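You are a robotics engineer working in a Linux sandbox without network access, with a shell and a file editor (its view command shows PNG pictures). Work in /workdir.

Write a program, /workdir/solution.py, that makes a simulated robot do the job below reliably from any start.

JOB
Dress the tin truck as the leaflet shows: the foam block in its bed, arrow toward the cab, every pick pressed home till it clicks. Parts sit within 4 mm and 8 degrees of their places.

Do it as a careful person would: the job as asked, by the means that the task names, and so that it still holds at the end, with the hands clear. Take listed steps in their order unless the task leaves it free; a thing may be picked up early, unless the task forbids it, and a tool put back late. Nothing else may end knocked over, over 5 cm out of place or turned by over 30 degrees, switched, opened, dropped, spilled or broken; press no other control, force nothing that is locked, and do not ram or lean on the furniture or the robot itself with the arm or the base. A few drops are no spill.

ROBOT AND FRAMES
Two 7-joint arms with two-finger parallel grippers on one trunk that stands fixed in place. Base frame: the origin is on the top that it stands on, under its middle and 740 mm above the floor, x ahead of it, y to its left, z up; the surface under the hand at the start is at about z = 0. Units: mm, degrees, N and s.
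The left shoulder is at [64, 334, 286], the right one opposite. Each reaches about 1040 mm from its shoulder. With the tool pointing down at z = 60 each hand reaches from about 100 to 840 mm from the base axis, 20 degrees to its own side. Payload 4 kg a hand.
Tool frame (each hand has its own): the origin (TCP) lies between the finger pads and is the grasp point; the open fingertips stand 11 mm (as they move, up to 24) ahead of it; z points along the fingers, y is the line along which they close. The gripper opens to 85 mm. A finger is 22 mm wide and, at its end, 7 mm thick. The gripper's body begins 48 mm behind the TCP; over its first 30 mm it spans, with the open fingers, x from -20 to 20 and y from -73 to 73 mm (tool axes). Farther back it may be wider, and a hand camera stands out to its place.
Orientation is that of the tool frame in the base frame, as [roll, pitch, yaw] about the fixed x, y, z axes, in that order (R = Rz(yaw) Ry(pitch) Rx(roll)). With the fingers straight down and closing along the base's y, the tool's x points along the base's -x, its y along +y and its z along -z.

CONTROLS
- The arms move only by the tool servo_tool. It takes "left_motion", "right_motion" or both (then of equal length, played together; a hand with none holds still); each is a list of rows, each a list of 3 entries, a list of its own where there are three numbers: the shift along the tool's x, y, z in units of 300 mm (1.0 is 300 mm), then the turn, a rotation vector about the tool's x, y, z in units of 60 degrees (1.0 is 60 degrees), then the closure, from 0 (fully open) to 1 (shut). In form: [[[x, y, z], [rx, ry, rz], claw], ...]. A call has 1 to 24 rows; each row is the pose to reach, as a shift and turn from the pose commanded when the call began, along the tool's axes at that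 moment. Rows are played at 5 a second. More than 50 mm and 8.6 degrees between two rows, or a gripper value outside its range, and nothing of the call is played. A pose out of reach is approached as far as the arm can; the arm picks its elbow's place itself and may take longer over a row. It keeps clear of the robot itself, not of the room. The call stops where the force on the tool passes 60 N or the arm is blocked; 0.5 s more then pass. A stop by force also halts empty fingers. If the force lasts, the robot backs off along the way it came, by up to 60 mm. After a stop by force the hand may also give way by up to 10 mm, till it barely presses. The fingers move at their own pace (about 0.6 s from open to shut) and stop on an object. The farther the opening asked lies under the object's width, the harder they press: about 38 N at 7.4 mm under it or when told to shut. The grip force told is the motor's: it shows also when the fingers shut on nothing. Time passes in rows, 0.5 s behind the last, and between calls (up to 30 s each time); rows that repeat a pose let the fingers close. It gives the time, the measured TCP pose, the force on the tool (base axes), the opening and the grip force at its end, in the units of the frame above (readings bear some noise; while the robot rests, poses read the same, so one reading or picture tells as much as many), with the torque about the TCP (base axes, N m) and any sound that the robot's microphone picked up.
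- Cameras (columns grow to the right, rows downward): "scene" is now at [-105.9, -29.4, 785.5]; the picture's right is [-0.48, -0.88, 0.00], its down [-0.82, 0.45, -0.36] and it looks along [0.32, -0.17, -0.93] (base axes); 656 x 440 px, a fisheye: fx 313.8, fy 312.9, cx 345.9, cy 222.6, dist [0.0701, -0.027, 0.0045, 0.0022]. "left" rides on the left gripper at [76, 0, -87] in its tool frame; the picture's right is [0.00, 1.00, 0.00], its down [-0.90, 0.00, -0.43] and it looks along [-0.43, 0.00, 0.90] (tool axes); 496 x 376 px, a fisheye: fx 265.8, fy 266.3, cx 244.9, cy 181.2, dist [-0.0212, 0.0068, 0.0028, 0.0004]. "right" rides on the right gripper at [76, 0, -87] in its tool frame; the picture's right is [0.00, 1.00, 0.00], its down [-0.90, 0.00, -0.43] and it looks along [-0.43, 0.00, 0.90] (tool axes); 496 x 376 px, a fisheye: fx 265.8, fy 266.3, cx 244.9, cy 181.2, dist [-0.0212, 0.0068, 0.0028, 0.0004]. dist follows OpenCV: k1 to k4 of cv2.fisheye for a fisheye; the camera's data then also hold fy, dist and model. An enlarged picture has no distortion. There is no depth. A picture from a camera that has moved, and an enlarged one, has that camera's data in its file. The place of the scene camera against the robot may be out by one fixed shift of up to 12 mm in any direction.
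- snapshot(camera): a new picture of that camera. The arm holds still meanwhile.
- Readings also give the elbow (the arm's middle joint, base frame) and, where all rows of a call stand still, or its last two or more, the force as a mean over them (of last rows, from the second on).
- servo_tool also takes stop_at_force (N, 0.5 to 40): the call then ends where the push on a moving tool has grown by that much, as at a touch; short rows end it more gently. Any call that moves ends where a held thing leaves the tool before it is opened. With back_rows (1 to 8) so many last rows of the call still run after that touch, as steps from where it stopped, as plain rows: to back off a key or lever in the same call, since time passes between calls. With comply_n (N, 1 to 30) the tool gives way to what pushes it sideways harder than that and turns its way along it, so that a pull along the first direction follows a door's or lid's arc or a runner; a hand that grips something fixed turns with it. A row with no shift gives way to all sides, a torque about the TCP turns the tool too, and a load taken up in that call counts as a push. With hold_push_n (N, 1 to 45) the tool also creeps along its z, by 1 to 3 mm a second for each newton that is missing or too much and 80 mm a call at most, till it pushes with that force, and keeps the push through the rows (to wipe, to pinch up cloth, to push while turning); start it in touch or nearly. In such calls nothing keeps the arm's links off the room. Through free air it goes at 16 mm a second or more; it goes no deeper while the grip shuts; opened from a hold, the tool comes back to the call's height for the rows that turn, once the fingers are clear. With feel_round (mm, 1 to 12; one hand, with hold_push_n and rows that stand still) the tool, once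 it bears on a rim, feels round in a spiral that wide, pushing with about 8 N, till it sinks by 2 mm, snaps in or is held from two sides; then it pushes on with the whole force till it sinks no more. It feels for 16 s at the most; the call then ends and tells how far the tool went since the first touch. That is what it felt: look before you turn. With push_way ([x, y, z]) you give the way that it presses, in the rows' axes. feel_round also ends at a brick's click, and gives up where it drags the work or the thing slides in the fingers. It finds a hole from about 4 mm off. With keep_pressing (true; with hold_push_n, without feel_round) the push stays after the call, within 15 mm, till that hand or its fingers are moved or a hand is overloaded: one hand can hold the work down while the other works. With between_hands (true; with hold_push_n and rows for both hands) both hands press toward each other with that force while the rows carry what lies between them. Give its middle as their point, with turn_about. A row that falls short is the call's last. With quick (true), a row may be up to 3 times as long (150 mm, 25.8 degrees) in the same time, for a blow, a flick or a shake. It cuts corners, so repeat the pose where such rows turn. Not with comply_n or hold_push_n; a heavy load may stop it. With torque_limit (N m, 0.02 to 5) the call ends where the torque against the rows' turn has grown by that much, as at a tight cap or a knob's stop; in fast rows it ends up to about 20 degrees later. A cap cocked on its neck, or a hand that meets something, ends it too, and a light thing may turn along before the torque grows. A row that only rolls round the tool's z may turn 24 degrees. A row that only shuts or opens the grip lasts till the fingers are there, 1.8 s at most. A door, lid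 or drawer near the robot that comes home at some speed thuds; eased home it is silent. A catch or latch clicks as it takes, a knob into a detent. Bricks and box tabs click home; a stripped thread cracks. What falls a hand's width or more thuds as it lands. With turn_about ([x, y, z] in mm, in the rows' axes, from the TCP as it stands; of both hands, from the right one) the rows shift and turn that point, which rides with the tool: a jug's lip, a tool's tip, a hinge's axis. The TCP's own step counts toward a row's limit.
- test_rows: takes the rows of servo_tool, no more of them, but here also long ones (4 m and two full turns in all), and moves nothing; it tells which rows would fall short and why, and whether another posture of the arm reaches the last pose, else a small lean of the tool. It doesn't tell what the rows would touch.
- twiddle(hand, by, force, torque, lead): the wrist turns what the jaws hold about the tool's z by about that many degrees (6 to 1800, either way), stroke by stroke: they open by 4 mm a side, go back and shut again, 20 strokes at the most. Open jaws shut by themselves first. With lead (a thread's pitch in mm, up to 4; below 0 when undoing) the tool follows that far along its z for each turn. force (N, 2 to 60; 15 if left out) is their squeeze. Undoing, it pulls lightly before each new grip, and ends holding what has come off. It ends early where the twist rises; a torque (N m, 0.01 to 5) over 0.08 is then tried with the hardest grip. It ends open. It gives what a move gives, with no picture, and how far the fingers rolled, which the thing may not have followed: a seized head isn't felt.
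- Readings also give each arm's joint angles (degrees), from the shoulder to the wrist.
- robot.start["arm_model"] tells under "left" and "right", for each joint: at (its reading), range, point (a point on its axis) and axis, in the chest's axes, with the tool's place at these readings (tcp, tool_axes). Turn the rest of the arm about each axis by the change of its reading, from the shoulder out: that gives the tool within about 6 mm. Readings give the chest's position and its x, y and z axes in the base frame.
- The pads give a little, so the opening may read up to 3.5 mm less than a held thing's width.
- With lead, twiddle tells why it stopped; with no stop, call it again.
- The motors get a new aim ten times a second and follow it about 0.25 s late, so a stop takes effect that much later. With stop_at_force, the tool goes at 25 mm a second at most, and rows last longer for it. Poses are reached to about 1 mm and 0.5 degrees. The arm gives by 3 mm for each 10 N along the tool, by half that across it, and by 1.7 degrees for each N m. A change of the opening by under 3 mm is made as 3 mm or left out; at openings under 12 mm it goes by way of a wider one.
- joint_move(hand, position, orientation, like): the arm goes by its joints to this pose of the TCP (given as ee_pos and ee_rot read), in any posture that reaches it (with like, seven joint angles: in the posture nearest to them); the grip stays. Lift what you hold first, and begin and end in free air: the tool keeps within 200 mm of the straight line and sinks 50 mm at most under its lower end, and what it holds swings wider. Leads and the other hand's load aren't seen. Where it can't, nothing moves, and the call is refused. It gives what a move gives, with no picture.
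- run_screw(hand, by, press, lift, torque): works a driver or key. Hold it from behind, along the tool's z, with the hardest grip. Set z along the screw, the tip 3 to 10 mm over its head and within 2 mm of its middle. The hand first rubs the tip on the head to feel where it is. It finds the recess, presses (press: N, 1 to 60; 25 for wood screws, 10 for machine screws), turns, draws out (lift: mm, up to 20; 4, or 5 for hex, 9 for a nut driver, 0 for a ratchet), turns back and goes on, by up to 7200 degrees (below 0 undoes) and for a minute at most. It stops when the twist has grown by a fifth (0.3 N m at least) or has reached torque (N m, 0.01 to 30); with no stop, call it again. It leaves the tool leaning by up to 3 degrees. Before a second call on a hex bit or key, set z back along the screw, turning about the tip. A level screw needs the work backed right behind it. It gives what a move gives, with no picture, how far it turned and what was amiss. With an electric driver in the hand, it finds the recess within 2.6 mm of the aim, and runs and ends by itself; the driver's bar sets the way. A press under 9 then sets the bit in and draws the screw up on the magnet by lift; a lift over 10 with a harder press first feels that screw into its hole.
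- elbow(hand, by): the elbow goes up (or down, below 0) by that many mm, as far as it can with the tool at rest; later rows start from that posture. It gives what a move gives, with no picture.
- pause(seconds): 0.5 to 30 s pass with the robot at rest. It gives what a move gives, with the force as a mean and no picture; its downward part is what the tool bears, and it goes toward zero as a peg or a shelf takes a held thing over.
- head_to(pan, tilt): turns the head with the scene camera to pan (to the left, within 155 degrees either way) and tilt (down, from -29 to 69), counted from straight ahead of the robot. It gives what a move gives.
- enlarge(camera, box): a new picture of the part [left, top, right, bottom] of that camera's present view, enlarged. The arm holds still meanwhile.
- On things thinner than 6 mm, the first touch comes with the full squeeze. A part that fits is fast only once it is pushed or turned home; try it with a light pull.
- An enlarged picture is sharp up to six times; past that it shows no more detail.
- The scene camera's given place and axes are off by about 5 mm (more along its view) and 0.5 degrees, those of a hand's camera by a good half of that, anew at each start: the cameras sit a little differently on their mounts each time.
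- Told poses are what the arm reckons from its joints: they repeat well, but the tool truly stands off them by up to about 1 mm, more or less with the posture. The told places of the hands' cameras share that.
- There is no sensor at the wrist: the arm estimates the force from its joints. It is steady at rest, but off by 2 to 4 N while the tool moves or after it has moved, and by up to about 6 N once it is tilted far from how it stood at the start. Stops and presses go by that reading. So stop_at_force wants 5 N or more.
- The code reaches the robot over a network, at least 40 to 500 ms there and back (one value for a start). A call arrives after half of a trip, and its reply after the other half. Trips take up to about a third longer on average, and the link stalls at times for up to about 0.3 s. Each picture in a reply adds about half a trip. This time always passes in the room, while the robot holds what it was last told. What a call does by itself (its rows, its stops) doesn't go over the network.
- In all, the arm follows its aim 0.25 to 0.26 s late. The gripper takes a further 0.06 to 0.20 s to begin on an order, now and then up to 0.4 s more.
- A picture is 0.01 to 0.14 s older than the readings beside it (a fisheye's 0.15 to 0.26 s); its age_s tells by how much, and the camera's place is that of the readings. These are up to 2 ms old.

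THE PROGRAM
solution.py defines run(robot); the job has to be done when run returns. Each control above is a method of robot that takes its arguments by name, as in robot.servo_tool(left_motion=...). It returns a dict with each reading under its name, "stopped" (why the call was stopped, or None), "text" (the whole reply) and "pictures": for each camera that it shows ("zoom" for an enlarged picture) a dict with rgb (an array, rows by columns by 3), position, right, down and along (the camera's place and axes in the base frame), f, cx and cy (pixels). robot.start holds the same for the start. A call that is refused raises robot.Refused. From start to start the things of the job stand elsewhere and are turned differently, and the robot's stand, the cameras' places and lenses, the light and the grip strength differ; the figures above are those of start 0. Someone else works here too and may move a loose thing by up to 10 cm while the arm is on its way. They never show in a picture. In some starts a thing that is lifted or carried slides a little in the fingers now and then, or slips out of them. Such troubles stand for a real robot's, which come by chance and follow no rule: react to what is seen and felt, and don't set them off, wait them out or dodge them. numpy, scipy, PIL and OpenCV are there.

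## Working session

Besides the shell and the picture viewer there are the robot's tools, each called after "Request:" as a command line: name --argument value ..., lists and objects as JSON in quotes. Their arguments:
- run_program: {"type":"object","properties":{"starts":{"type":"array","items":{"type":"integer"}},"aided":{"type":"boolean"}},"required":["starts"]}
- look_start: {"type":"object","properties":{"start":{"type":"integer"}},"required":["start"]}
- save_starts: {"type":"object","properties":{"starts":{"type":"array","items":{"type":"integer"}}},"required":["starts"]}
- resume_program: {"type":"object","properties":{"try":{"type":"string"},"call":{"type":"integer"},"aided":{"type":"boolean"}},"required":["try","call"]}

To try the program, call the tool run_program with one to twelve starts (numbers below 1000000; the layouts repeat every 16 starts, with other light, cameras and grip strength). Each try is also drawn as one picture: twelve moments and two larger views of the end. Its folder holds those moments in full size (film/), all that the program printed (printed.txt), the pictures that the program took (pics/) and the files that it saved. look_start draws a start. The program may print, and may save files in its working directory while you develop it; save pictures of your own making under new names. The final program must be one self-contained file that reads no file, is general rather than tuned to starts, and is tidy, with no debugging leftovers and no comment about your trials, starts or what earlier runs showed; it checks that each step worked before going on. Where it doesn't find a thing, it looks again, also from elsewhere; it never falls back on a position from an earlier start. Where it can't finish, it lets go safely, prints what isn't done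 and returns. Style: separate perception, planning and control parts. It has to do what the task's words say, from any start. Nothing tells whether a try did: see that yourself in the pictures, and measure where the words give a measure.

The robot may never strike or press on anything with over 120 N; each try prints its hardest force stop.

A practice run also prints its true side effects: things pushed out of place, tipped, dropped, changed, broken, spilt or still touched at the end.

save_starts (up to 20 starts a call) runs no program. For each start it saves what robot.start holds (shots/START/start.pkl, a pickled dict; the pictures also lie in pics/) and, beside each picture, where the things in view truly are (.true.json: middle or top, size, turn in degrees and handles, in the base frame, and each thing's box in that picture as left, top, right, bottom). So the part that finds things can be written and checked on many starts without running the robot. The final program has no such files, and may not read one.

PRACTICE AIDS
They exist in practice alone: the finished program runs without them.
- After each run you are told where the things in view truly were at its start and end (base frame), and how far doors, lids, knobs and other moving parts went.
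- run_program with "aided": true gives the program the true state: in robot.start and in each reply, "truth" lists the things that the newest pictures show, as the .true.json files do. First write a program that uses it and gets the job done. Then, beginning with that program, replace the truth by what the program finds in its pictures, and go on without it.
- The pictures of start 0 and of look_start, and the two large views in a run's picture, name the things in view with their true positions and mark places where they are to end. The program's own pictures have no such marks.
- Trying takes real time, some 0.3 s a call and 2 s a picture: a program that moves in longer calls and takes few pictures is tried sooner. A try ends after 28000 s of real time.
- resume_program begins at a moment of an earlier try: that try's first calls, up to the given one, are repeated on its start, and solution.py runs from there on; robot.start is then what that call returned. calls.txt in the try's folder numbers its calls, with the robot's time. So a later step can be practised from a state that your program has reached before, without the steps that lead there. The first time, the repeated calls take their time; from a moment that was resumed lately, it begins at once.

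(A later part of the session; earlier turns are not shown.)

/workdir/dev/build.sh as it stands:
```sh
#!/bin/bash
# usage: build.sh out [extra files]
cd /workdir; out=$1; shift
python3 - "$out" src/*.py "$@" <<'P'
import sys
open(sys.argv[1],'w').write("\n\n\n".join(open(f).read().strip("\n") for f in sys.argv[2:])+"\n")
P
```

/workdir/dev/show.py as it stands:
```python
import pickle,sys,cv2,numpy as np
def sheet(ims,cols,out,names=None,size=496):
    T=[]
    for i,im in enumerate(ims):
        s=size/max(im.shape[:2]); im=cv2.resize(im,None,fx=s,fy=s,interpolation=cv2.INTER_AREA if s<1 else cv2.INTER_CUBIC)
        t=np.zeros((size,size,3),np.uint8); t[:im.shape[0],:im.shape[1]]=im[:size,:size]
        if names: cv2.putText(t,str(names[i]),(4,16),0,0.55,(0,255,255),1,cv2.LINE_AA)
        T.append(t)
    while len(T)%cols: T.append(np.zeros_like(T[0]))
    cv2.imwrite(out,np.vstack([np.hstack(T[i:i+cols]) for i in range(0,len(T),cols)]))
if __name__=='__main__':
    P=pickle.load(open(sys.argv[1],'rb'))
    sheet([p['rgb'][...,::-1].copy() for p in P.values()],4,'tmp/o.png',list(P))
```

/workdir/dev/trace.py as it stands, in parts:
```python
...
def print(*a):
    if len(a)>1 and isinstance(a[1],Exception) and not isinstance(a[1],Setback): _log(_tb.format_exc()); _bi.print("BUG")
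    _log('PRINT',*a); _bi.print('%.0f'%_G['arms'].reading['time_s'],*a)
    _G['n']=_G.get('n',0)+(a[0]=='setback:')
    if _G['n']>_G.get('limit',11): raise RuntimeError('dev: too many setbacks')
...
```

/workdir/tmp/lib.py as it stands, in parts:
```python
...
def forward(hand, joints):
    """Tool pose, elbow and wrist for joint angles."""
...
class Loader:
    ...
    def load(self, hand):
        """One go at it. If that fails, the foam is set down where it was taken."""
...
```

```bash
cd /workdir; cat src/20_robot.py src/72_foam.py src/52_views.py; grep -n "#\|\"\"\"" src/10_geometry.py src/40_picture.py src/42_large.py | cut -d: -f3- | cut -c1-130
```

```text
# =============================================================================
# Model of the robot
# =============================================================================

HANDS = ("right", "left")
OTHER = {"left": "right", "right": "left"}
SHOULDER = {"left": np.array([60.0, 330.0, 286.0]), "right": np.array([60.0, -330.0, 286.0])}
JOINT_SIGN = {"left": np.array([-1, 1, 1, 1, 1, 1, 1.0]), "right": np.array([1, 1, -1, 1, -1, 1, -1.0])}
JOINT_LOW = np.array([-150, -126, -175, 14, -170, 12, -170.0])   # the arm is never stretched, the wrist never flipped
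JOINT_HIGH = np.array([150, 126, 175, 145, 170, 117, 170.0])
UPPER_ARM, FOREARM, HAND_LENGTH = 420.8, 314.3, 309.5
FLANGE = turn(Z, 180.0)
FULL_GAP, FINGER_HALF_WIDTH = 85.0, 10.5
CAMERA_MOUNT = pose(np.array([[0, -0.9027, -0.4303], [1, 0, 0], [0, -0.4303, 0.9027]]), (76, 0, -87))
FINGER_ROW = 225                                                 # the fingers hide the picture below this row
FREE_VIEW_TILT = 14.0                                            # to the middle of the part above it
HAND_BULK = np.array([(0, 0, -20, 45), (0, 0, -85, 70), (70, 0, -125, 50), (0, 0, -170, 45.0)])
DETOUR_SPREAD = np.array([20, 20, 10, 25, 20, 20, 15.0])
PARKING = {"left": np.array([8, 10, 0, 75, 0, 90, 0.0]), "right": np.array([-55, 25, 0, 60, 0, 95, 0.0])}
WALL_Y = 430.0                                                   # a wall runs close behind the left shoulder
ELBOW_BULK = 75.0
HEAD_MAST = np.vstack([chain((0, 0, 30), (10, 0, 130), 58, 3), chain((-15, 0, 170), (-160, 0, 760), 42, 12),
                       [(-125, 0, 800, 85)]])


def forward(hand, joints):
    """Tool pose, elbow and wrist for joint angles."""
    q = np.moveaxis(np.asarray(joints, float) * JOINT_SIGN[hand], -1, 0)
    elbow = shift(SHOULDER[hand]) @ turn(Z, q[0]) @ turn(Y, q[1]) @ turn(Z, q[2]) @ shift(Z * UPPER_ARM)
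    wrist = elbow @ turn(Y, q[3]) @ shift(Z * FOREARM)
    tool = wrist @ turn(Z, q[4]) @ turn(Y, q[5]) @ turn(Z, q[6]) @ shift(Z * HAND_LENGTH) @ FLANGE
    return tool, elbow[..., :3, 3], wrist[..., :3, 3]


def posture(hand, tools):
    """Joint angles, elbow up, that reach the tool poses. Out of reach, the arm comes out stretched."""
    reach = tools[..., :3, 3] - HAND_LENGTH * tools[..., :3, 2] - SHOULDER[hand]
    length = np.linalg.norm(reach, axis=-1)
    bend = np.arccos(np.clip((length ** 2 - UPPER_ARM ** 2 - FOREARM ** 2) / (2 * UPPER_ARM * FOREARM), -1, 1))
    lean = np.arccos(reach[..., 2] / length) - np.arctan2(FOREARM * np.sin(bend), UPPER_ARM + FOREARM * np.cos(bend))
    heading = np.arctan2(reach[..., 1], reach[..., 0])
    wrist = inverse(turn(Z, np.degrees(heading)) @ turn(Y, np.degrees(lean + bend))) @ tools @ FLANGE
    angles = [heading, lean, np.zeros_like(lean), bend, np.arctan2(wrist[..., 1, 2], wrist[..., 0, 2]),
              np.arccos(np.clip(wrist[..., 2, 2], -1, 1)), np.arctan2(wrist[..., 2, 1], -wrist[..., 2, 0])]
    return np.degrees(np.stack(angles, -1)) * JOINT_SIGN[hand]


def joint_room(joints):
    return np.minimum(joints - JOINT_LOW, JOINT_HIGH - joints).min(-1)


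def fingertip(gap):
    """How far the fingertips stand ahead of the TCP."""
    return -33.2 + np.sqrt(57.2 ** 2 - (gap / 2 - 5.2) ** 2)


@functools.lru_cache(maxsize=None)
def hand_balls(gap):
    """The gripper with its camera as balls in the tool frame."""
    half, tip = gap / 2, fingertip(gap)
    crank = (0, 55 + 7 * min(1, gap / 45), -63 - 25 * gap / FULL_GAP)
    finger = np.vstack([
        grid([-FINGER_HALF_WIDTH, FINGER_HALF_WIDTH], [half + 0.5, half + 6.5], [tip - 0.5], [0.5]),
        grid([-7.5, 0, 7.5], [half + 3.5], tip - np.array([3.5, 11, 20, 31]), [3.6]),
        grid([-2.5, 2.5], [half + 6.7], tip - np.array([12, 22, 33]), [6.6]),
        grid([-7, 7], [half + 8], [tip - 45], [8]),
        *(chain((x, half + 24, tip - 50), np.add(crank, (x, 0, 0)), 8.5, 4) for x in (-6, 6)),
        *(chain((x, half + 7, tip - 58), (x, 14, -76), 8, 3) for x in (-12, 12))])
    body = np.vstack([grid([0], [-10, 10], [-62], [16]), grid([0], [-25, 0, 25], [-84], [19]),
                      grid([-20, 20], [-17, 17], [-116], [16]), chain((0, 0, -135), (0, 0, -200), 40, 3),
                      grid([-45], [-9, 9], [-96, -112], [15]), [(80, 0, -101, 20), (52, 0, -118, 10)],
                      grid([62], [-28, 0, 28], [-156], [22])])
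    return np.vstack([finger, finger * (1, -1, 1, 1), body])


def arm_balls(hand, joints):
    """Tool pose, and the links from shoulder to gripper as balls."""
    tool, elbow, wrist = forward(hand, joints)
    shoulder = np.broadcast_to(SHOULDER[hand], elbow.shape)
    links = np.concatenate([chain(shoulder, elbow, 54, 7)[..., 1:, :], chain(elbow, wrist, 50, 6)[..., 1:, :],
                            chain(wrist, wrist + 80 * tool[..., :3, 2], 45, 3)[..., 1:, :]], -2)
    return tool, links


def column_balls(hand):
    return chain(SHOULDER[hand] * (1, 1, 0) + 20 * Z, SHOULDER[hand], 56, 7)


@functools.lru_cache(maxsize=None)
def parked_upper_arm(hand):
    return chain(SHOULDER[hand], forward(hand, PARKING[hand])[1], 60, 8)
# =============================================================================
# The job: the foam block
# =============================================================================

RIDGE_GRIPS = np.array([shift(112 * Z) @ turn(Z, roll) @ turn(Y, lean) @ turn(X, 180)
                        for roll in (0, 180) for lean in (0, -12, 12)])
RIDGE_WIDTH, RIDGE_OPENING, RIDGE_SQUEEZE = 38, 62, 22
OVER_BED = np.array([-25.0, 0, 105])
FOAM_BALLS = np.vstack([grid(np.linspace(-66, 66, 7), np.linspace(-38.5, 38.5, 4), [15, 42, 70], [15]),
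                        grid(np.linspace(-24, 66, 5), [0], [95], [18])])


class Loader:
    """Puts the foam into the truck's bed."""

    def __init__(self, arms, scene, pilot, lookout):
        self.arms, self.scene, self.pilot, self.lookout = arms, scene, pilot, lookout

    def in_bed(self):
        distance, angle = apart(self.scene.frames["foam"], self.scene.bed())
        return distance < 4 and angle < 4

    def in_the_way(self):
        """The loose picks that the foam would touch on its way down into the bed."""
        way = place_balls(self.scene.bed() @ shift([OVER_BED, 100 * Z, 50 * Z]), FOAM_BALLS).reshape(-1, 4)
        return [pick for pick in self.scene.loose if pick.balls[:, 2].max() > 90 and ball_room(pick.balls, way) < 8]

    def choose_grip(self, hand):
        world, start = self.scene.world().without("foam"), self.arms.joints(hand)
        ends = np.array([self.scene.frames["foam"], self.scene.bed()])
        tools = shift(np.outer([0, 60, 130], Z)) @ (ends @ RIDGE_GRIPS[:, None])[:, :, None]
        good, joints = reachable(world, hand, tools)
        room = world.room(place_balls(tools, hand_balls(RIDGE_OPENING))).min((1, 2))
        costs = (effort(start, joints[:, 0, 2]) + effort(joints[:, 0, 2], joints[:, 1, 2]) + np.maximum(0, 15 - room)
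                 + 0.3 * angle_between(RIDGE_GRIPS[:, :3, 2], -Z) + posture_cost(joints).max((1, 2))
                 + np.where(good.all((1, 2)) & (room > 1), 0, np.inf))
        if not np.isfinite(costs.min()):
            raise NoWay("no way to carry the foam")
        return RIDGE_GRIPS[costs.argmin()]

    def foam_in_view(self, hand, foam, reach):
        """The foam's frame as the hand's camera sees it from near by, or None."""
        width = min(1.0, self.arms.gap(hand) / RIDGE_WIDTH)
        picture = self.arms.close_up(hand, place(squashed(foam, width), HOLES), 20)
        rings = find_rings(picture, squashed(foam, width), reach)
        if len(rings) < 4:
            return None
        foam, miss = fit_foam(picture, rings, foam, (20, 20, 5, 2, 10, 5), width)
        return foam if miss < 0.8 else None

    def take(self, hand):
        """Lift the foam by its ridge; gives the tool's pose in the foam's frame."""
        arms, grip = self.arms, self.choose_grip(hand)
        arms.set_gap(hand, RIDGE_OPENING)
        self.pilot.go(hand, self.scene.frames["foam"] @ grip @ shift(-70 * Z))
        foam = self.foam_in_view(hand, self.scene.frames["foam"], 10)
        if foam is None:
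            raise Setback("the foam is not where it was seen")
        if arms.slide(hand, foam @ grip @ shift(-40 * Z)) or arms.slide(hand, foam @ grip, stop_at_force=12):
            arms.slide(hand, foam @ grip @ shift(-70 * Z))
            raise Setback("the hand met something over the foam")
        grip = inverse(foam) @ arms.tool(hand)
        if not RIDGE_SQUEEZE + 1 < arms.set_gap(hand, RIDGE_SQUEEZE) < RIDGE_WIDTH + 3:
            self.let_go(hand)
            raise Setback("the fingers missed the foam's ridge")
        del self.scene.frames["foam"]
        arms.load[hand] = place_balls(inverse(grip), FOAM_BALLS)
        arms.slide(hand, shift(50 * Z) @ arms.tool(hand), row_mm=12)
        return grip

    def let_go(self, hand):
        self.arms.set_gap(hand, RIDGE_OPENING)
        self.arms.load[hand] = np.zeros((0, 4))
        self.arms.slide(hand, shift(70 * Z) @ self.arms.tool(hand))

    def measure_grip(self, hand, grip):
        tool = self.arms.tool(hand)
        foam = self.foam_in_view(hand, tool @ inverse(grip), 12) if self.arms.gap(hand) > RIDGE_SQUEEZE + 1 else None
        if foam is None:
            raise Setback("the foam has slipped")
        return inverse(foam) @ tool

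    def lower(self, hand, grip):
        """Lower the foam into the bed, feeling for the rim."""
        arms, bed = self.arms, self.scene.bed()
        self.pilot.go(hand, bed @ shift(OVER_BED) @ grip)
        for aside in (0 * X, -2 * X, 2 * X, -3 * Y, 3 * Y):
            grip = self.measure_grip(hand, grip)
            arms.slide(hand, bed @ shift(aside - 4 * X + 100 * Z) @ grip, bed @ shift(aside + 88 * Z) @ grip, row_mm=10)
            if not arms.slide(hand, bed @ shift(aside + 66 * Z) @ grip, row_mm=2, stop_at_force=7):
                arms.slide(hand, bed @ shift(8 * Z) @ grip, row_mm=5, stop_at_force=12)
                arms.slide(hand, bed @ shift(-3 * Z) @ grip, row_mm=2, stop_at_force=7)
                if (arms.tool(hand) @ inverse(grip))[2, 3] < bed[2, 3] + 12:
                    return
            arms.slide(hand, bed @ shift(aside + 100 * Z) @ grip, row_mm=10)
        raise Setback("the foam does not go into the bed")

    def load(self, hand):
        """One go at it. If that fails, the foam is set down where it was taken."""
        origin = self.scene.frames["foam"]
        grip = self.take(hand)
        try:
            self.lower(hand, grip)
        except Setback:
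            if self.arms.gap(hand) > RIDGE_SQUEEZE + 1:
                self.pilot.go(hand, shift(50 * Z) @ origin @ grip)
                self.arms.slide(hand, shift(-3 * Z) @ origin @ grip, stop_at_force=7)
            raise
        finally:
            self.scene.frames["foam"] = self.arms.tool(hand) @ inverse(grip)
            self.let_go(hand)
# =============================================================================
# Planning: where to look from
# =============================================================================

SURVEY = [("left", 500, -80), ("left", 500, 160), ("left", 210, 150), ("right", 160, -760), ("right", 160, -540),
          ("right", 470, -760), ("right", 470, -540), ("right", 500, -310), ("right", 240, -310), ("right", 150, -90)]
SURVEY_HEIGHT, SURVEY_BOX = 510.0, (130, 0, 360, 230)


def directions_round(leans, step=30):
    """Unit vectors that lean from the vertical by these angles, to all sides."""
    return np.vstack([(turn(Z, np.arange(0, 360, step if lean else 360.0)) @ turn(Y, lean))[:, :3, 2]
                      for lean in leans])


def eyes_round(spot, leans, distances, step=30):
    return np.vstack([spot + distance * directions_round(leans, step) for distance in distances])


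def looking_poses(spot, eyes):
    """For each eye, the tool poses at all rolls whose camera sees `spot` in the free part of its picture."""
    frames = frame_along(spot - eyes, eyes)[:, None] @ turn(Z, ROLLS)
    return frames @ inverse(CAMERA_MOUNT @ turn(X, FREE_VIEW_TILT))


def best_pose(world, hand, start, tools, costs, balls, margin=25.0, spot=None):
    """The cheapest of the tool poses that is free and within reach, with its cost; else (None, inf).

    With a `spot`, the arm must also leave its own camera's view of that spot free.
    """
    tools, costs = tools.reshape(-1, 4, 4), np.broadcast_to(costs, tools.shape[:-2]).ravel()
    joints = posture(hand, tools)
    costs = costs + 0.8 * effort(start, joints) + posture_cost(joints)
    order = np.argsort(costs)
    order = order[np.isfinite(costs[order]) & (joint_room(joints[order]) > 8)]
    for part in np.array_split(order, len(order) // 60 + 1):
        part = part[reachable(world, hand, tools[part], 8.0, 25.0)[0]]
        part = part[world.room(place_balls(tools[part], balls)) > margin]
        if spot is not None and len(part):
            sights = sight_balls((tools[part] @ CAMERA_MOUNT)[:, :3, 3], spot)
            part = part[ball_room(sights, arm_balls(hand, joints[part])[1]) > 0]
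        if len(part):
            return tools[part[0]], costs[part[0]]
    return None, np.inf


def staleness(hand, tools, used):
    """The cost of going again where a hand has been in earlier tries, which are (hand, tool pose) pairs."""
    nearness = [apart(tools, tool) for side, tool in used if side == hand]
    return 3 * sum((distance < 70) & (angle < 30) for distance, angle in nearness)


def sight_balls(eyes, spot):
    """The cone of view from each eye to a spot, as balls."""
    balls = chain(eyes, np.broadcast_to(spot, eyes.shape), 0, 10)
    balls[..., 3] = np.linspace(0, 90, 10)
    return balls


def hidden_share(world, eyes, points):
    """For each eye, the share of the points that something hides."""
    offsets = points - eyes[:, None]
    return (world.depth(eyes[:, None], unit(offsets)) < np.linalg.norm(offsets, axis=-1) - 3).mean(1)


def sameness(spot, eyes, earlier, enough):
    """For each eye, from 0 to 1, how much its line of sight repeats one of the earlier eyes'."""
    angles = [angle_between(eyes - spot, eye - spot) for eye in earlier] + [np.full(len(eyes), 90.0)]
    return np.clip(1 - np.min(np.minimum(angles, 180 - np.array(angles)), 0) / enough, 0, 1)


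def pick_view_costs(world, pick, eyes, earlier):
    """How badly each eye would show a pick that was seen from the `earlier` ones."""
    kind, sights = pick.kind, unit(pick.middle - eyes)
    stem = place(pick.frame, kind.outline.centre[kind.outline.part == "stem"][::2])
    head = pick.balls[kind.balls[:, 3] > 10]
    costs = (9 * hidden_share(world.plus(head=head) if len(head) else world, eyes, stem)
             + 3 * hidden_share(world, eyes, place(pick.frame, np.outer([kind.head, kind.top], Z)))
             + 9 * sameness(pick.middle, eyes, earlier, 55) + 4 * (sights @ pick.frame[:3, 2]) ** 2
             + 0.008 * np.linalg.norm(pick.middle - eyes, axis=1))
    if kind.flat:
        costs += 8 * np.maximum(0, 0.6 - np.abs(sights @ pick.frame[:3, 1]))
    return costs


def backdrop_costs(world, table, kind, eyes, stems):
    """For each eye, how badly the stem would stand out from what lies behind it."""
    rays = unit(stems - eyes[:, None])
    alike = World({name: item for name, item in world.boxes.items() if name in (RACKS if kind is SIGN else ["foam"])},
                  {name: item for name, item in world.balls.items() if name.startswith(("home", "loose"))})
    ends = stems + rays * (stems[..., 2:] / np.maximum(-rays[..., 2:], 1e-3))
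    off_table = ~over_table(table, ends[..., 0], ends[..., 1], 10)
    return (8 * (alike.depth(stems, rays) < np.inf) + {SIGN: 5, CREAM: 2}.get(kind, 0) * off_table).mean(1)


def showing_poses(world, table, kind, grip, frame):
    """Tool poses near an insertion that show the hand's camera both the hole and the stem, with their costs."""
    steps = np.arange(-135, 136, 22.5)
    shifts = grid(steps, steps, kind.foot + np.array([45, 70, 100, 130]))
    frames = shift(shifts) @ frame
    tools = frames @ grip.tool
    cameras, hole = tools @ CAMERA_MOUNT, frame[:3, 3]
    eyes, local = cameras[:, :3, 3], place(inverse(cameras), hole)
    ring = hole + 7 * directions_round([90], 60) + Z
    in_hand = World(balls={"hand": np.vstack([hand_balls(grip.width), place_balls(inverse(grip.tool), kind.balls)])})
    rays = unit(place(inverse(tools), ring) - CAMERA_MOUNT[:3, 3])
    blocked = (in_hand.depth(CAMERA_MOUNT[:3, 3], rays) < np.inf).mean(1) + hidden_share(world, eyes, ring)
    outside = (np.abs(local[:, :2]) > local[:, 2:] * (0.9, 0.68)).any(1)
    stems = place(frames, np.outer([-kind.foot, -kind.foot / 2, 0], Z))
    return tools, (8 * np.minimum(3 * blocked + outside, 1) + 0.06 * angle_between(eyes - hole, Z)
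                   + 0.008 * np.linalg.norm(shifts, axis=1) + backdrop_costs(world, table, kind, eyes, stems))
# =============================================================================
# Geometry: poses are 4 x 4 matrices (or stacks of them), in mm and degrees
# =============================================================================
    """The small motion given by a shift and a rotation vector."""
    """Points given in `frame`, in the frame's parent."""
    """A frame whose z is `axis` and whose x is as near to `x_hint` as can be."""
    """Distance and angle between two poses."""
    """Poses on the straight way from a to b."""
    """Balls (x, y, z, radius) along a line."""
# =============================================================================
# Perception: pictures
# =============================================================================
# Each colour is a stretch in the plane (log red/green, log green/blue), counted from the table's grey.
    """For each colour, how surely each cell of the chroma plane belongs to it."""
    mount: np.ndarray = field(default_factory=lambda: np.eye(4))      # its true place, from its told one
    grey: np.ndarray = field(default_factory=lambda: np.zeros(2))     # the chroma that it gives the table
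    """A picture with its camera's place and lens, and the robot's parts (as balls) that may hide things in it."""
        """Where the pixels' rays meet a level plane."""
        """Where the middle of the view meets a level plane."""
        """Whether a point lies in the picture, above the part that the fingers hide."""
        """How surely each pixel has the colour; "light" is the log brightness against the table's."""
        """Map values at points (..., sample, k, 3) with one colour for each sample; nan outside the picture."""
    elif colour == "dowel":    # brown, and thin or darker than the wood round it
    """The commonest chroma on the table."""
# =============================================================================
# Perception: the truck, the racks, the easel and the foam
# =============================================================================
    """A colour's map on a level plane, as a mean of the steepest views."""
    """Where a filled rectangle stands out best from its surroundings, and how well."""
    """Shift and turn an upright frame to where `score` is highest."""
    """The colours' values just inside and just outside an outline."""
    """How much brighter the bed's rim is than what lies to either side of it."""
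    """The table's edges (near x, far x, right y, left y)."""
    """The truck's frame: on the table under its middle, x toward the cab."""
    """The truck's frame from near pictures of its bed, and how well the rim shows there."""
    """The frame of the leaflet's easel: at the middle of its foot, x toward its reader."""
    """A first idea of the frame of the foam on a floor; its ends may be swapped."""
    """The pixel at the middle of a hole's ring that lies within `reach` of `centre`, or None."""
    """The rings that are in view near their expected places, as {hole: pixel}."""
    """In millimetres, how far the rings seen are from where the foam's frame puts them."""
    """The foam's frame while a grip squashes it to a share of its width."""
    """The foam's frame from its rings, and the typical miss. A `width` under 1 is fitted too."""
    """The foam's frame by its rings, from the best of some rough guesses; None if they aren't there."""
    """A rough new frame of the foam if the heads of the picks that are `home` show it far off; else None."""
    """Correct the mount of the camera that saw the resting foam from several sides.
    """
```

```bash
cd /workdir; cat runs/*/log.txt 2>/dev/null | grep "PRINT setback" | sed 's/.*setback: //; s/\(orange\|purple\|yellow\) blossom\|\(cream\|pink\) pumpkin\|\(red\|green\) leaf\|sign/PICK/' | cut -c1-70 | sort | uniq -c | sort -rn | head -40; for f in runs/02[5-9]*/log.txt runs/03*/log.txt; do n=$(grep -c "left the tool" $f); [ $n -gt 0 ] && echo $f $n $(grep "left the tool" $f | awk '{print $1}'); done; grep -l "load_foam" runs/*/log.txt | wc -l
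```

```text
    107 axis -1 is out of bounds for array of dimension 0
     61 the PICK is hard to make out in the hand
     33 the PICK is no longer where it was
     30 no way to bring the PICK to its hole
     20 the second hand missed the pick
     17 the PICK missed its hole
     15 the PICK has slipped out of the fingers
     15 no place from which to see the pick in the hand
     13 the grip does not suit the hole
     13 the foam has slipped
     12 the left arm did not get to its goal
      7 the fingers missed the pick
      7 no room for the right arm at its goal
      7 no place to look from
      6 the hole was not in sight
      5 the PICK is not where it was seen
      5 no PICK is to be found
      4 the pick sits in the hand otherwise than planned
      4 no way to carry the foam
      4 no free way for the right arm
      3 the PICK did not click
      3 no way to push the truck
      2 the right arm did not get to its goal
      2 looked for it anew
      1 the grip does not lead to the hole
      1 the PICK is not to be seen in the hand
      1 no free way for the left arm
runs/028_start67/log.txt 1 753.0
runs/028_start73/log.txt 1 305.1
runs/032_start66/log.txt 2 293.5 1040.3
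runs/032_start76/log.txt 2 1047.0 1094.6
runs/033_start87/log.txt 4 431.1 597.9 973.2 1575.1
36
```

```bash
cd /workdir; grep -c "PRINT setback: the foam has slipped" runs/*/log.txt | grep -v ":0"; for f in runs/028*/log.txt runs/032*/log.txt runs/033*/log.txt; do echo $f $(grep -m1 " load_foam" $f | awk '{print $1}') $(grep -m1 " plant 0" $f | awk '{print $1}') $(grep -c "foam_in_view" $f) $(grep -c "PRINT" $f); done; awk '$1>=95 && $1<=175' runs/033_start87/log.txt | cut -c1-170 | head -50
```

```text
runs/015_start32/log.txt:4
runs/015_start36/log.txt:4
runs/015_start38/log.txt:4
runs/022_start46/log.txt:1
runs/028_start64/log.txt 132.0 203.9 2 1
runs/028_start65/log.txt 119.4 221.6 2 4
runs/028_start67/log.txt 125.8 214.3 2 1
runs/028_start73/log.txt 111.8 274.9 2 12
runs/032_start66/log.txt 67.1 190.0 2 7
runs/032_start68/log.txt 70.8 168.5 2 0
runs/032_start69/log.txt 102.3 188.5 2 8
runs/032_start70/log.txt 110.1 198.1 2 1
runs/032_start71/log.txt 118.9 211.1 2 12
runs/032_start75/log.txt 117.5 211.3 2 1
runs/032_start76/log.txt 112.9 203.6 2 2
runs/032_start89/log.txt 143.6 269.0 2 1
runs/033_start77/log.txt 127.4 221.8 2 1
runs/033_start79/log.txt 101.6 191.8 2 1
runs/033_start81/log.txt 117.5 196.4 2 0
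runs/033_start85/log.txt 116.6 208.4 2 1
runs/033_start87/log.txt 112.6 201.8 2 7
runs/033_start88/log.txt 100.7 177.4 2 2
runs/033_start90/log.txt 74.0 175.3 2 0
runs/033_start94/log.txt 140.8 227.1 2 2
 107.6 #50 p24   = look_aslant  
 107.6 #50 p24   = find () 
 107.6 #50 p24   look_aslant [ 233.9 -548.9   90. ] [0.7 0.7 0. ]
 112.6 #52 p25   = look_aslant  
 112.6 #52 p25   = find (<sign [ 196. -550.   67.] ax[  1  -1 100] s0.74 sp1.9 err[-1.3  0.3 -1.8] dt1(t0) dyaw-0>) 
 112.6 #52 p25 load_foam
 112.6 #52 p25  look_at_bed right
 120.8 #57 p27   = fit_truck ([[ 245.8 -142.3    0. ] z[  0   0 100] x[  1 100   0]],0.15) 
 120.8 #57 p27  look_at_foam (right)
 124.1 #59 p28  = look_at_foam () 
 124.1 #59 p28  take right
 126.2 #60 p28     . r [ 446.7 -552.9  234.3] F [0.8 1.5 2.4] gap 62.1 0.1  
 141.2 #66 p29   = foam_in_view [[ 446.4 -496.1    0.1] z[  0   0 100] x[ -4 100   0]] 
 144.8 #68 p29     . r [ 445.6 -496.5  112.3] F [-1.3 -1.6  3.1] gap 62.1 0.1  
 146.8 #69 p29     . r [ 446.3 -496.   113.8] F [-1.  -1.8  3.2] gap 24.4 12.9  
 148.4 #70 p29  = take [[ -0.2   0.9 112.2] z[-21   0 -98] x[-98   0  21]] 
 148.4 #70 p29  lower right [[ -0.2   0.9 112.2] z[-21   0 -98] x[-98   0  21]]
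 152.7 #72 p29   measure_grip right [[ -0.2   0.9 112.2] z[-21   0 -98] x[-98   0  21]]
 152.7 #73 p30    = foam_in_view [[ 242.7 -298.8  149.4] z[  0   0 100] x[  1 100   0]] 
 152.7 #73 p30   = measure_grip [[  0.3  -0.1 113.6] z[-21   0 -98] x[-98  -1  21]] 
 157.8 #75 p30     . r [ 245.1 -273.   224.6] F [-0.5 -0.5  3.6] gap 24.8 14.1  
 161.0 #76 p30     . r [ 244.2 -272.7  168. ] F [0.4 0.3 1.3] gap 24.8 13.8  
 163.1 #77 p30     . r [ 244.7 -272.5  159.2] F [ 0.1 -0.6  2.2] gap 24.8 14.1 stopped in row 7 (right hand): FORCE 
 164.8 #78 p30    . r [ 244.7 -272.5  159.2] F [ 0.2 -0.7  2.2] gap 62.3 0.1  
 166.0 #79 p30  look_at_foam (right)
 167.6 #81 p31  = look_at_foam () 
 167.6 #81 p31 calibrate left
 167.6 #81 p31  look_at_foam (left)
 167.6 #81 p31   park right
```

```bash
cd /workdir; grep -B14 -A22 "PRINT setback: the foam has slipped" runs/022_start46/log.txt | cut -c1-190
```

```text
 180.8 #72 p36  = look_at_foam () 
 180.8 #72 p36  take right
 183.2 #73 p36     . r [ 491.6 -574.9  234.7] F [1.1 0.4 1.9] gap 61.9 0.0  
 185.8 #75 p37   = foam_in_view [[ 520.  -525.1   -0.1] z[  0  -1 100] x[-75 -66  -1]] 
 189.2 #77 p37     . r [ 519.3 -526.5  111.8] F [1.  1.1 0.5] gap 61.9 0.1  
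 191.1 #78 p37     . r [ 520.  -526.4  114.6] F [ 0.7 -0.5  3.8] gap 24.8 13.0  
 192.7 #79 p37  = take [[  0.8  -0.3 111.9] z[   0    0 -100] x[-100    0    0]] 
 192.7 #79 p37  lower right [[  0.8  -0.3 111.9] z[   0    0 -100] x[-100    0    0]]
 202.5 #81 p37   measure_grip right [[  0.8  -0.3 111.9] z[   0    0 -100] x[-100    0    0]]
 202.5 #82 p38   !! measure_grip the foam has slipped
 202.5 #82 p38  !! lower the foam has slipped
 215.2 #85 p38    . r [ 519.1 -525.4  124.5] F [1.6 1.3 1. ] gap 24.8 14.3 stopped in row 2 (right hand): FORCE 
 216.5 #86 p38    . r [ 519.2 -525.4  124.5] F [1.9 1.1 0.5] gap 62.4 0.1  
 217.7 #87 p38 !! load_foam the foam has slipped
 217.7 #87 p38 PRINT setback: the foam has slipped
 217.7 #87 p38 load_foam
 217.7 #87 p38  look_at_bed right
 223.2 #91 p40   = fit_truck ([[ 346.6 -141.9    0. ] z[  0   0 100] x[  1 100   0]],0.10) 
 223.2 #91 p40  look_at_foam (right)
 226.5 #93 p41  = look_at_foam () 
 226.5 #93 p41  take right
 229.1 #95 p42   = foam_in_view [[ 520.3 -524.1   -0. ] z[  0  -1 100] x[-75 -67  -1]] 
 232.5 #97 p42     . r [ 519.4 -525.2  112. ] F [ 1.7 -0.4 -0.2] gap 62.4 0.0  
 234.7 #98 p42     . r [ 519.6 -525.2  113.2] F [ 0.7 -0.6  2.2] gap 24.4 10.9  
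 236.2 #99 p42  = take [[  0.6  -0.5 112. ] z[   0    0 -100] x[-100    0    0]] 
 236.2 #99 p42  lower right [[  0.6  -0.5 112. ] z[   0    0 -100] x[-100    0    0]]
 246.3 #101 p42   measure_grip right [[  0.6  -0.5 112. ] z[   0    0 -100] x[-100    0    0]]
 246.3 #102 p43    = foam_in_view [[ 344.8 -298.1  149.5] z[  0   0 100] x[  1 100   0]] 
 246.3 #102 p43   = measure_grip [[  0.6  -1.7 113.4] z[   0    0 -100] x[-100    0    0]] 
 250.9 #104 p43     . r [ 347.4 -272.9  225.6] F [ 1.8 -0.5  1.6] gap 24.8 13.0  
 254.1 #105 p43     . r [ 347.6 -271.9  167. ] F [ 1.   0.1 -0.3] gap 24.8 13.0  
 256.2 #106 p43     . r [ 348.1 -272.   159.6] F [-0.3 -0.4  2. ] gap 24.8 14.0 stopped in row 6 (right hand): FORCE 
 257.6 #107 p43    . r [ 348.1 -272.   159.6] F [-0.2 -0.4  1.3] gap 62.4 0.1  
 258.7 #108 p43  look_at_foam (right)
 260.7 #109 p43   joint_move right [ 20.  -1. -14. 114.  12.  68. -99.] [  35.   -2.   -0.  114.   12.   69. -100.] None None
 260.7 #110 p44  = look_at_foam () 
 260.7 #110 p44 calibrate left
```

```bash
cd /workdir; sed -n '1,45p;140,237p' src/42_large.py
```

```text
# =============================================================================
# Perception: the truck, the racks, the easel and the foam
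# =============================================================================

MAP_CELL, MAP_X, MAP_Y = 5.0, np.arange(-200, 750, 5.0), np.arange(-1050, 450, 5.0)


def plan_view(pictures, colour, height):
    """A colour's map on a level plane, as a mean of the steepest views."""
    points = grid(MAP_X, MAP_Y, [height])
    total, weight = np.zeros(len(points)), np.full(len(points), 1e-4)
    for picture in pictures:
        share = picture.sees(points, 2) * unit(picture.eye - points)[:, 2] ** 12
        total += share * np.nan_to_num(look_up(picture.map(colour, 1), picture.project(points)))
        weight += share
    return (total / weight).reshape(len(MAP_X), len(MAP_Y)).astype(np.float32)


def best_rectangle(plan, length, width):
    """Where a filled rectangle stands out best from its surroundings, and how well."""
    reach = int(np.hypot(length, width) / 2 / MAP_CELL) + 5
    cells = grid(*[np.arange(-reach, reach + 1) * MAP_CELL] * 2, [0])
    best = (-1.0, None)
    for yaw in range(0, 180, 4):
        over = (np.abs(place(turn(Z, -yaw), cells))[:, :2] - (length / 2, width / 2)).max(1)
        inside, round_it = over < 0, (over > 3) & (over < 20)
        kernel = (inside / inside.sum() - round_it / round_it.sum()).reshape(2 * reach + 1, -1)
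        match = cv2.filter2D(plan, -1, kernel.astype(np.float32), borderType=cv2.BORDER_CONSTANT)
        i, j = np.unravel_index(match.argmax(), match.shape)
        best = max(best, (float(match[i, j]), upright(MAP_X[i], MAP_Y[j], yaw)), key=lambda item: item[0])
    return best


def settle(score, frame, reach, swing, rounds=4):
    """Shift and turn an upright frame to where `score` is highest."""
    steps = grid(*[np.linspace(-1, 1, 7)] * 3)
    for _ in range(rounds):
        frames = frame @ upright(*(steps * (reach, reach, swing)).T)
        scores = score(frames)
        frame, reach, swing = frames[scores.argmax()], reach * 0.45, swing * 0.45
    return frame, float(scores.max())


def edge_values(outline, frames, picture, inset):
    """The colours' values just inside and just outside an outline."""
                total = total + np.nansum(step, -1)
            return total / len(edges) / len(pictures)
        return score

    pictures = [picture for picture in pictures if picture.lens is not None and picture.eye[1] < -250
                and picture.eye[0] < 350]
    frames = upright(*grid(np.arange(-20, 230, 12), np.arange(-760, -520, 16), range(-12, 13, 4)).T)
    frame, match = settle(scorer(5.0), frames[scorer(12.0)(frames).argmax()], 14, 4)
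    return frame if match > 0.06 else None


def find_foam(pictures, floor=0.0):
    """A first idea of the frame of the foam on a floor; its ends may be swapped."""
    plan = plan_view(pictures, "foam+stem", floor + 70)
    match, frame = best_rectangle(plan, 162, 107)
    return shift(floor * Z) @ frame if match > 0.45 else None


def find_ring(picture, centre, frame, reach):
    """The pixel at the middle of a hole's ring that lies within `reach` of `centre`, or None."""
    scale = 4.0 if reach < 6 else 2.5
    half = int((reach + 9) * scale)
    offsets = grid(*[(np.arange(2 * half + 1) - half) / scale] * 2)[:, ::-1].reshape(2 * half + 1, -1, 2)
    plane = frame[:3, :2].T
    if not picture.sees(centre, 8):
        return None
    patch = cv2.remap(picture.rgb, picture.project(centre + offsets @ plane).astype(np.float32), None,
                      cv2.INTER_CUBIC, borderMode=cv2.BORDER_REPLICATE).astype(np.float32)
    logs, radius = np.log(patch + 8), np.linalg.norm(offsets, axis=-1)
    trim = slice(half - int(8.5 * scale), half + int(8.5 * scale) + 1)

    def mean_over(inner, outer, image=logs):
        band = np.clip((radius - inner) * scale + 0.5, 0, 1) * np.clip((outer - radius) * scale + 0.5, 0, 1)
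        return cv2.filter2D(image, -1, (band[trim, trim] / band.sum()).astype(np.float32))

    hole, ring, surround = mean_over(-1, 2.6), mean_over(3.8, 6.2), mean_over(7.2, 8.4)
    unevenness = np.sqrt(np.maximum(mean_over(3.8, 6.2, logs * logs) - ring ** 2, 0).sum(-1))
    match = np.linalg.norm(ring - surround, axis=-1) + 0.35 * (ring - hole).sum(-1) - 2 * unevenness
    match[(radius > reach) | ((surround - hole).mean(-1) < 0.15)] = 0
    if match.max() < 0.35:
        return None
    middle = offsets.reshape(-1, 2)[match.argmax()]
    spokes, radii = turn(Z, np.arange(0, 360, 7.5))[:, :2, 0], np.arange(4.7, 8.8, 0.125)
    circle = np.column_stack([spokes, np.ones(len(spokes))])
    for _ in range(2):
        places = (middle + spokes[:, None] * radii[:, None]) * scale + half
        profile = cv2.remap(patch, places.astype(np.float32), None, cv2.INTER_LINEAR)
        change = np.median(profile[:, -6:].mean(1) - profile[:, :6].mean(1), axis=0)
        slope = np.maximum(np.diff(profile, axis=1) @ change, 0) ** 3
        edge, weight = slope @ (radii[1:] + radii[:-1]) / 2 / (slope.sum(1) + 1e-9), np.ones(len(spokes))
        for _ in range(5):
            fit = np.linalg.lstsq(circle * weight[:, None], edge * weight, rcond=None)[0]
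            weight = 1 / (1 + ((edge - circle @ fit) / 0.25) ** 2)
        middle = middle + fit[:2]
    if abs(fit[2] - RING_RADIUS) > 0.7 or np.median(np.abs(edge - circle @ fit)) > 0.2:
        return None
    return picture.project(centre + middle @ plane)


def find_rings(picture, foam, reach, holes=range(len(HOLES))):
    """The rings that are in view near their expected places, as {hole: pixel}."""
    pixels = {hole: find_ring(picture, place(foam, HOLES[hole]), foam, reach) for hole in holes}
    return {hole: pixel for hole, pixel in pixels.items() if pixel is not None}


def ring_misses(picture, rings, foam, frame=None):
    """In millimetres, how far the rings seen are from where the foam's frame puts them."""
    holes = place(foam, HOLES[list(rings)])
    miss = picture.project(holes, frame) - np.array(list(rings.values()))
    return miss.ravel() / picture.pixels_per_mm(holes[0])


def squashed(foam, width):
    """The foam's frame while a grip squashes it to a share of its width."""
    return foam @ np.diag([1, width, 1, 1])


def fit_foam(picture, rings, guess, slack=(20, 20, 20, 10, 10, 10), width=1.0):
    """The foam's frame from its rings, and the typical miss. A `width` under 1 is fitted too."""
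    def misses(step):
        return ring_misses(picture, rings, squashed(guess @ nudge(step), width + step[6] * (width < 1)))

    slack = np.append(slack, 0.05)
    step = least_squares(lambda step: np.append(misses(step) / 0.2, step / slack), np.zeros(7), loss="soft_l1").x
    return guess @ nudge(step), float(np.median(np.abs(misses(step))))


def locate_foam(picture, guesses, holes):
    """The foam's frame by its rings, from the best of some rough guesses; None if they aren't there."""
    guess = max(guesses, key=lambda frame: len(find_rings(picture, frame, 11, holes)))
    for reach in (11, 4):
        rings = find_rings(picture, guess, reach, holes)
        if len(rings) < len(holes) / 2:
            return None
        guess, miss = fit_foam(picture, rings, guess, (20, 20, 5, 1.5, 1.5, 10))
    return (guess, rings) if miss < 0.4 else None
```

```bash
cd /workdir; cat > tmp/a.py <<'E'
from tr import *
for d in sorted(glob.glob('/workdir/runs/0[123]*_start*')):
    if not os.path.exists(d+'/t.pkl'): continue
    try: M=pickle.load(open(d+'/t.pkl','rb')).get('moves')
    except Exception: continue
    if not M: continue
    for i,m in enumerate(M):
        if m[7] and 'left the tool' in str(m[7]):
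            a=m[3][:3,3]; b=forward(m[1],m[5])[0][:3,3]
            # last grasp: low point before
            own=[x for x in M[:i+1] if x[1]==m[1]][-5:]
            g=min((x[3][:3,3] for x in own),key=lambda p:p[2])
            print(d[-12:],m[0],m[1],'grasp',g.round(),'from',a.round(),'at',b.round(),'dist',np.linalg.norm(b-g).round())
E
export OMP_NUM_THREADS=1; PYTHONPATH=$PYTHONPATH:dev python tmp/a.py
```

```text
/022_start40 servo_tool left grasp [342.  15. 347.] from [342.  15. 347.] at [345.  18. 346.] dist 4.0
/022_start42 servo_tool left grasp [ 456. -192.   29.] from [ 456. -192.   29.] at [ 457. -191.   81.] dist 52.0
/022_start42 joint_move left grasp [ 394. -274.  177.] from [ 426. -246.  317.] at [ 355. -190.  316.] dist 167.0
/022_start46 servo_tool right grasp [ 542. -479.   36.] from [ 543. -479.   36.] at [ 542. -480.   62.] dist 27.0
/023_start56 joint_move right grasp [ 215. -213.  290.] from [ 342. -732.  386.] at [ 393. -399.  401.] dist 281.0
/023_start58 joint_move right grasp [ 176. -418.   34.] from [ 176. -417.  104.] at [ 225. -418.  167.] dist 142.0
/028_start67 servo_tool left grasp [ 520. -295.   44.] from [ 520. -295.   44.] at [ 520. -294.   66.] dist 23.0
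/028_start73 servo_tool left grasp [561. -63.  33.] from [561. -63.  34.] at [561. -62.  58.] dist 25.0
/032_start66 servo_tool left grasp [474. 246.  35.] from [474. 247.  35.] at [474. 249.  98.] dist 63.0
/032_start66 servo_tool right grasp [293. 188.  25.] from [293. 188.  25.] at [294. 187.  66.] dist 41.0
/032_start76 servo_tool left grasp [395. 233.  26.] from [395. 233.  26.] at [396. 234.  58.] dist 32.0
/032_start76 joint_move left grasp [390. 233.  26.] from [391. 232.  96.] at [364. 212. 127.] dist 106.0
/033_start87 servo_tool right grasp [513.  26.  35.] from [513.  26.  35.] at [513.  25.  70.] dist 35.0
/033_start87 joint_move left grasp [456.  12.  72.] from [456.  12. 142.] at [457.  15. 211.] dist 139.0
/033_start87 servo_tool left grasp [ 384. -119.  261.] from [323.  -6. 294.] at [323.  -5. 294.] dist 134.0
/033_start87 joint_move right grasp [ 386. -639.   25.] from [ 418. -477.  135.] at [ 456. -398.  191.] dist 301.0
```

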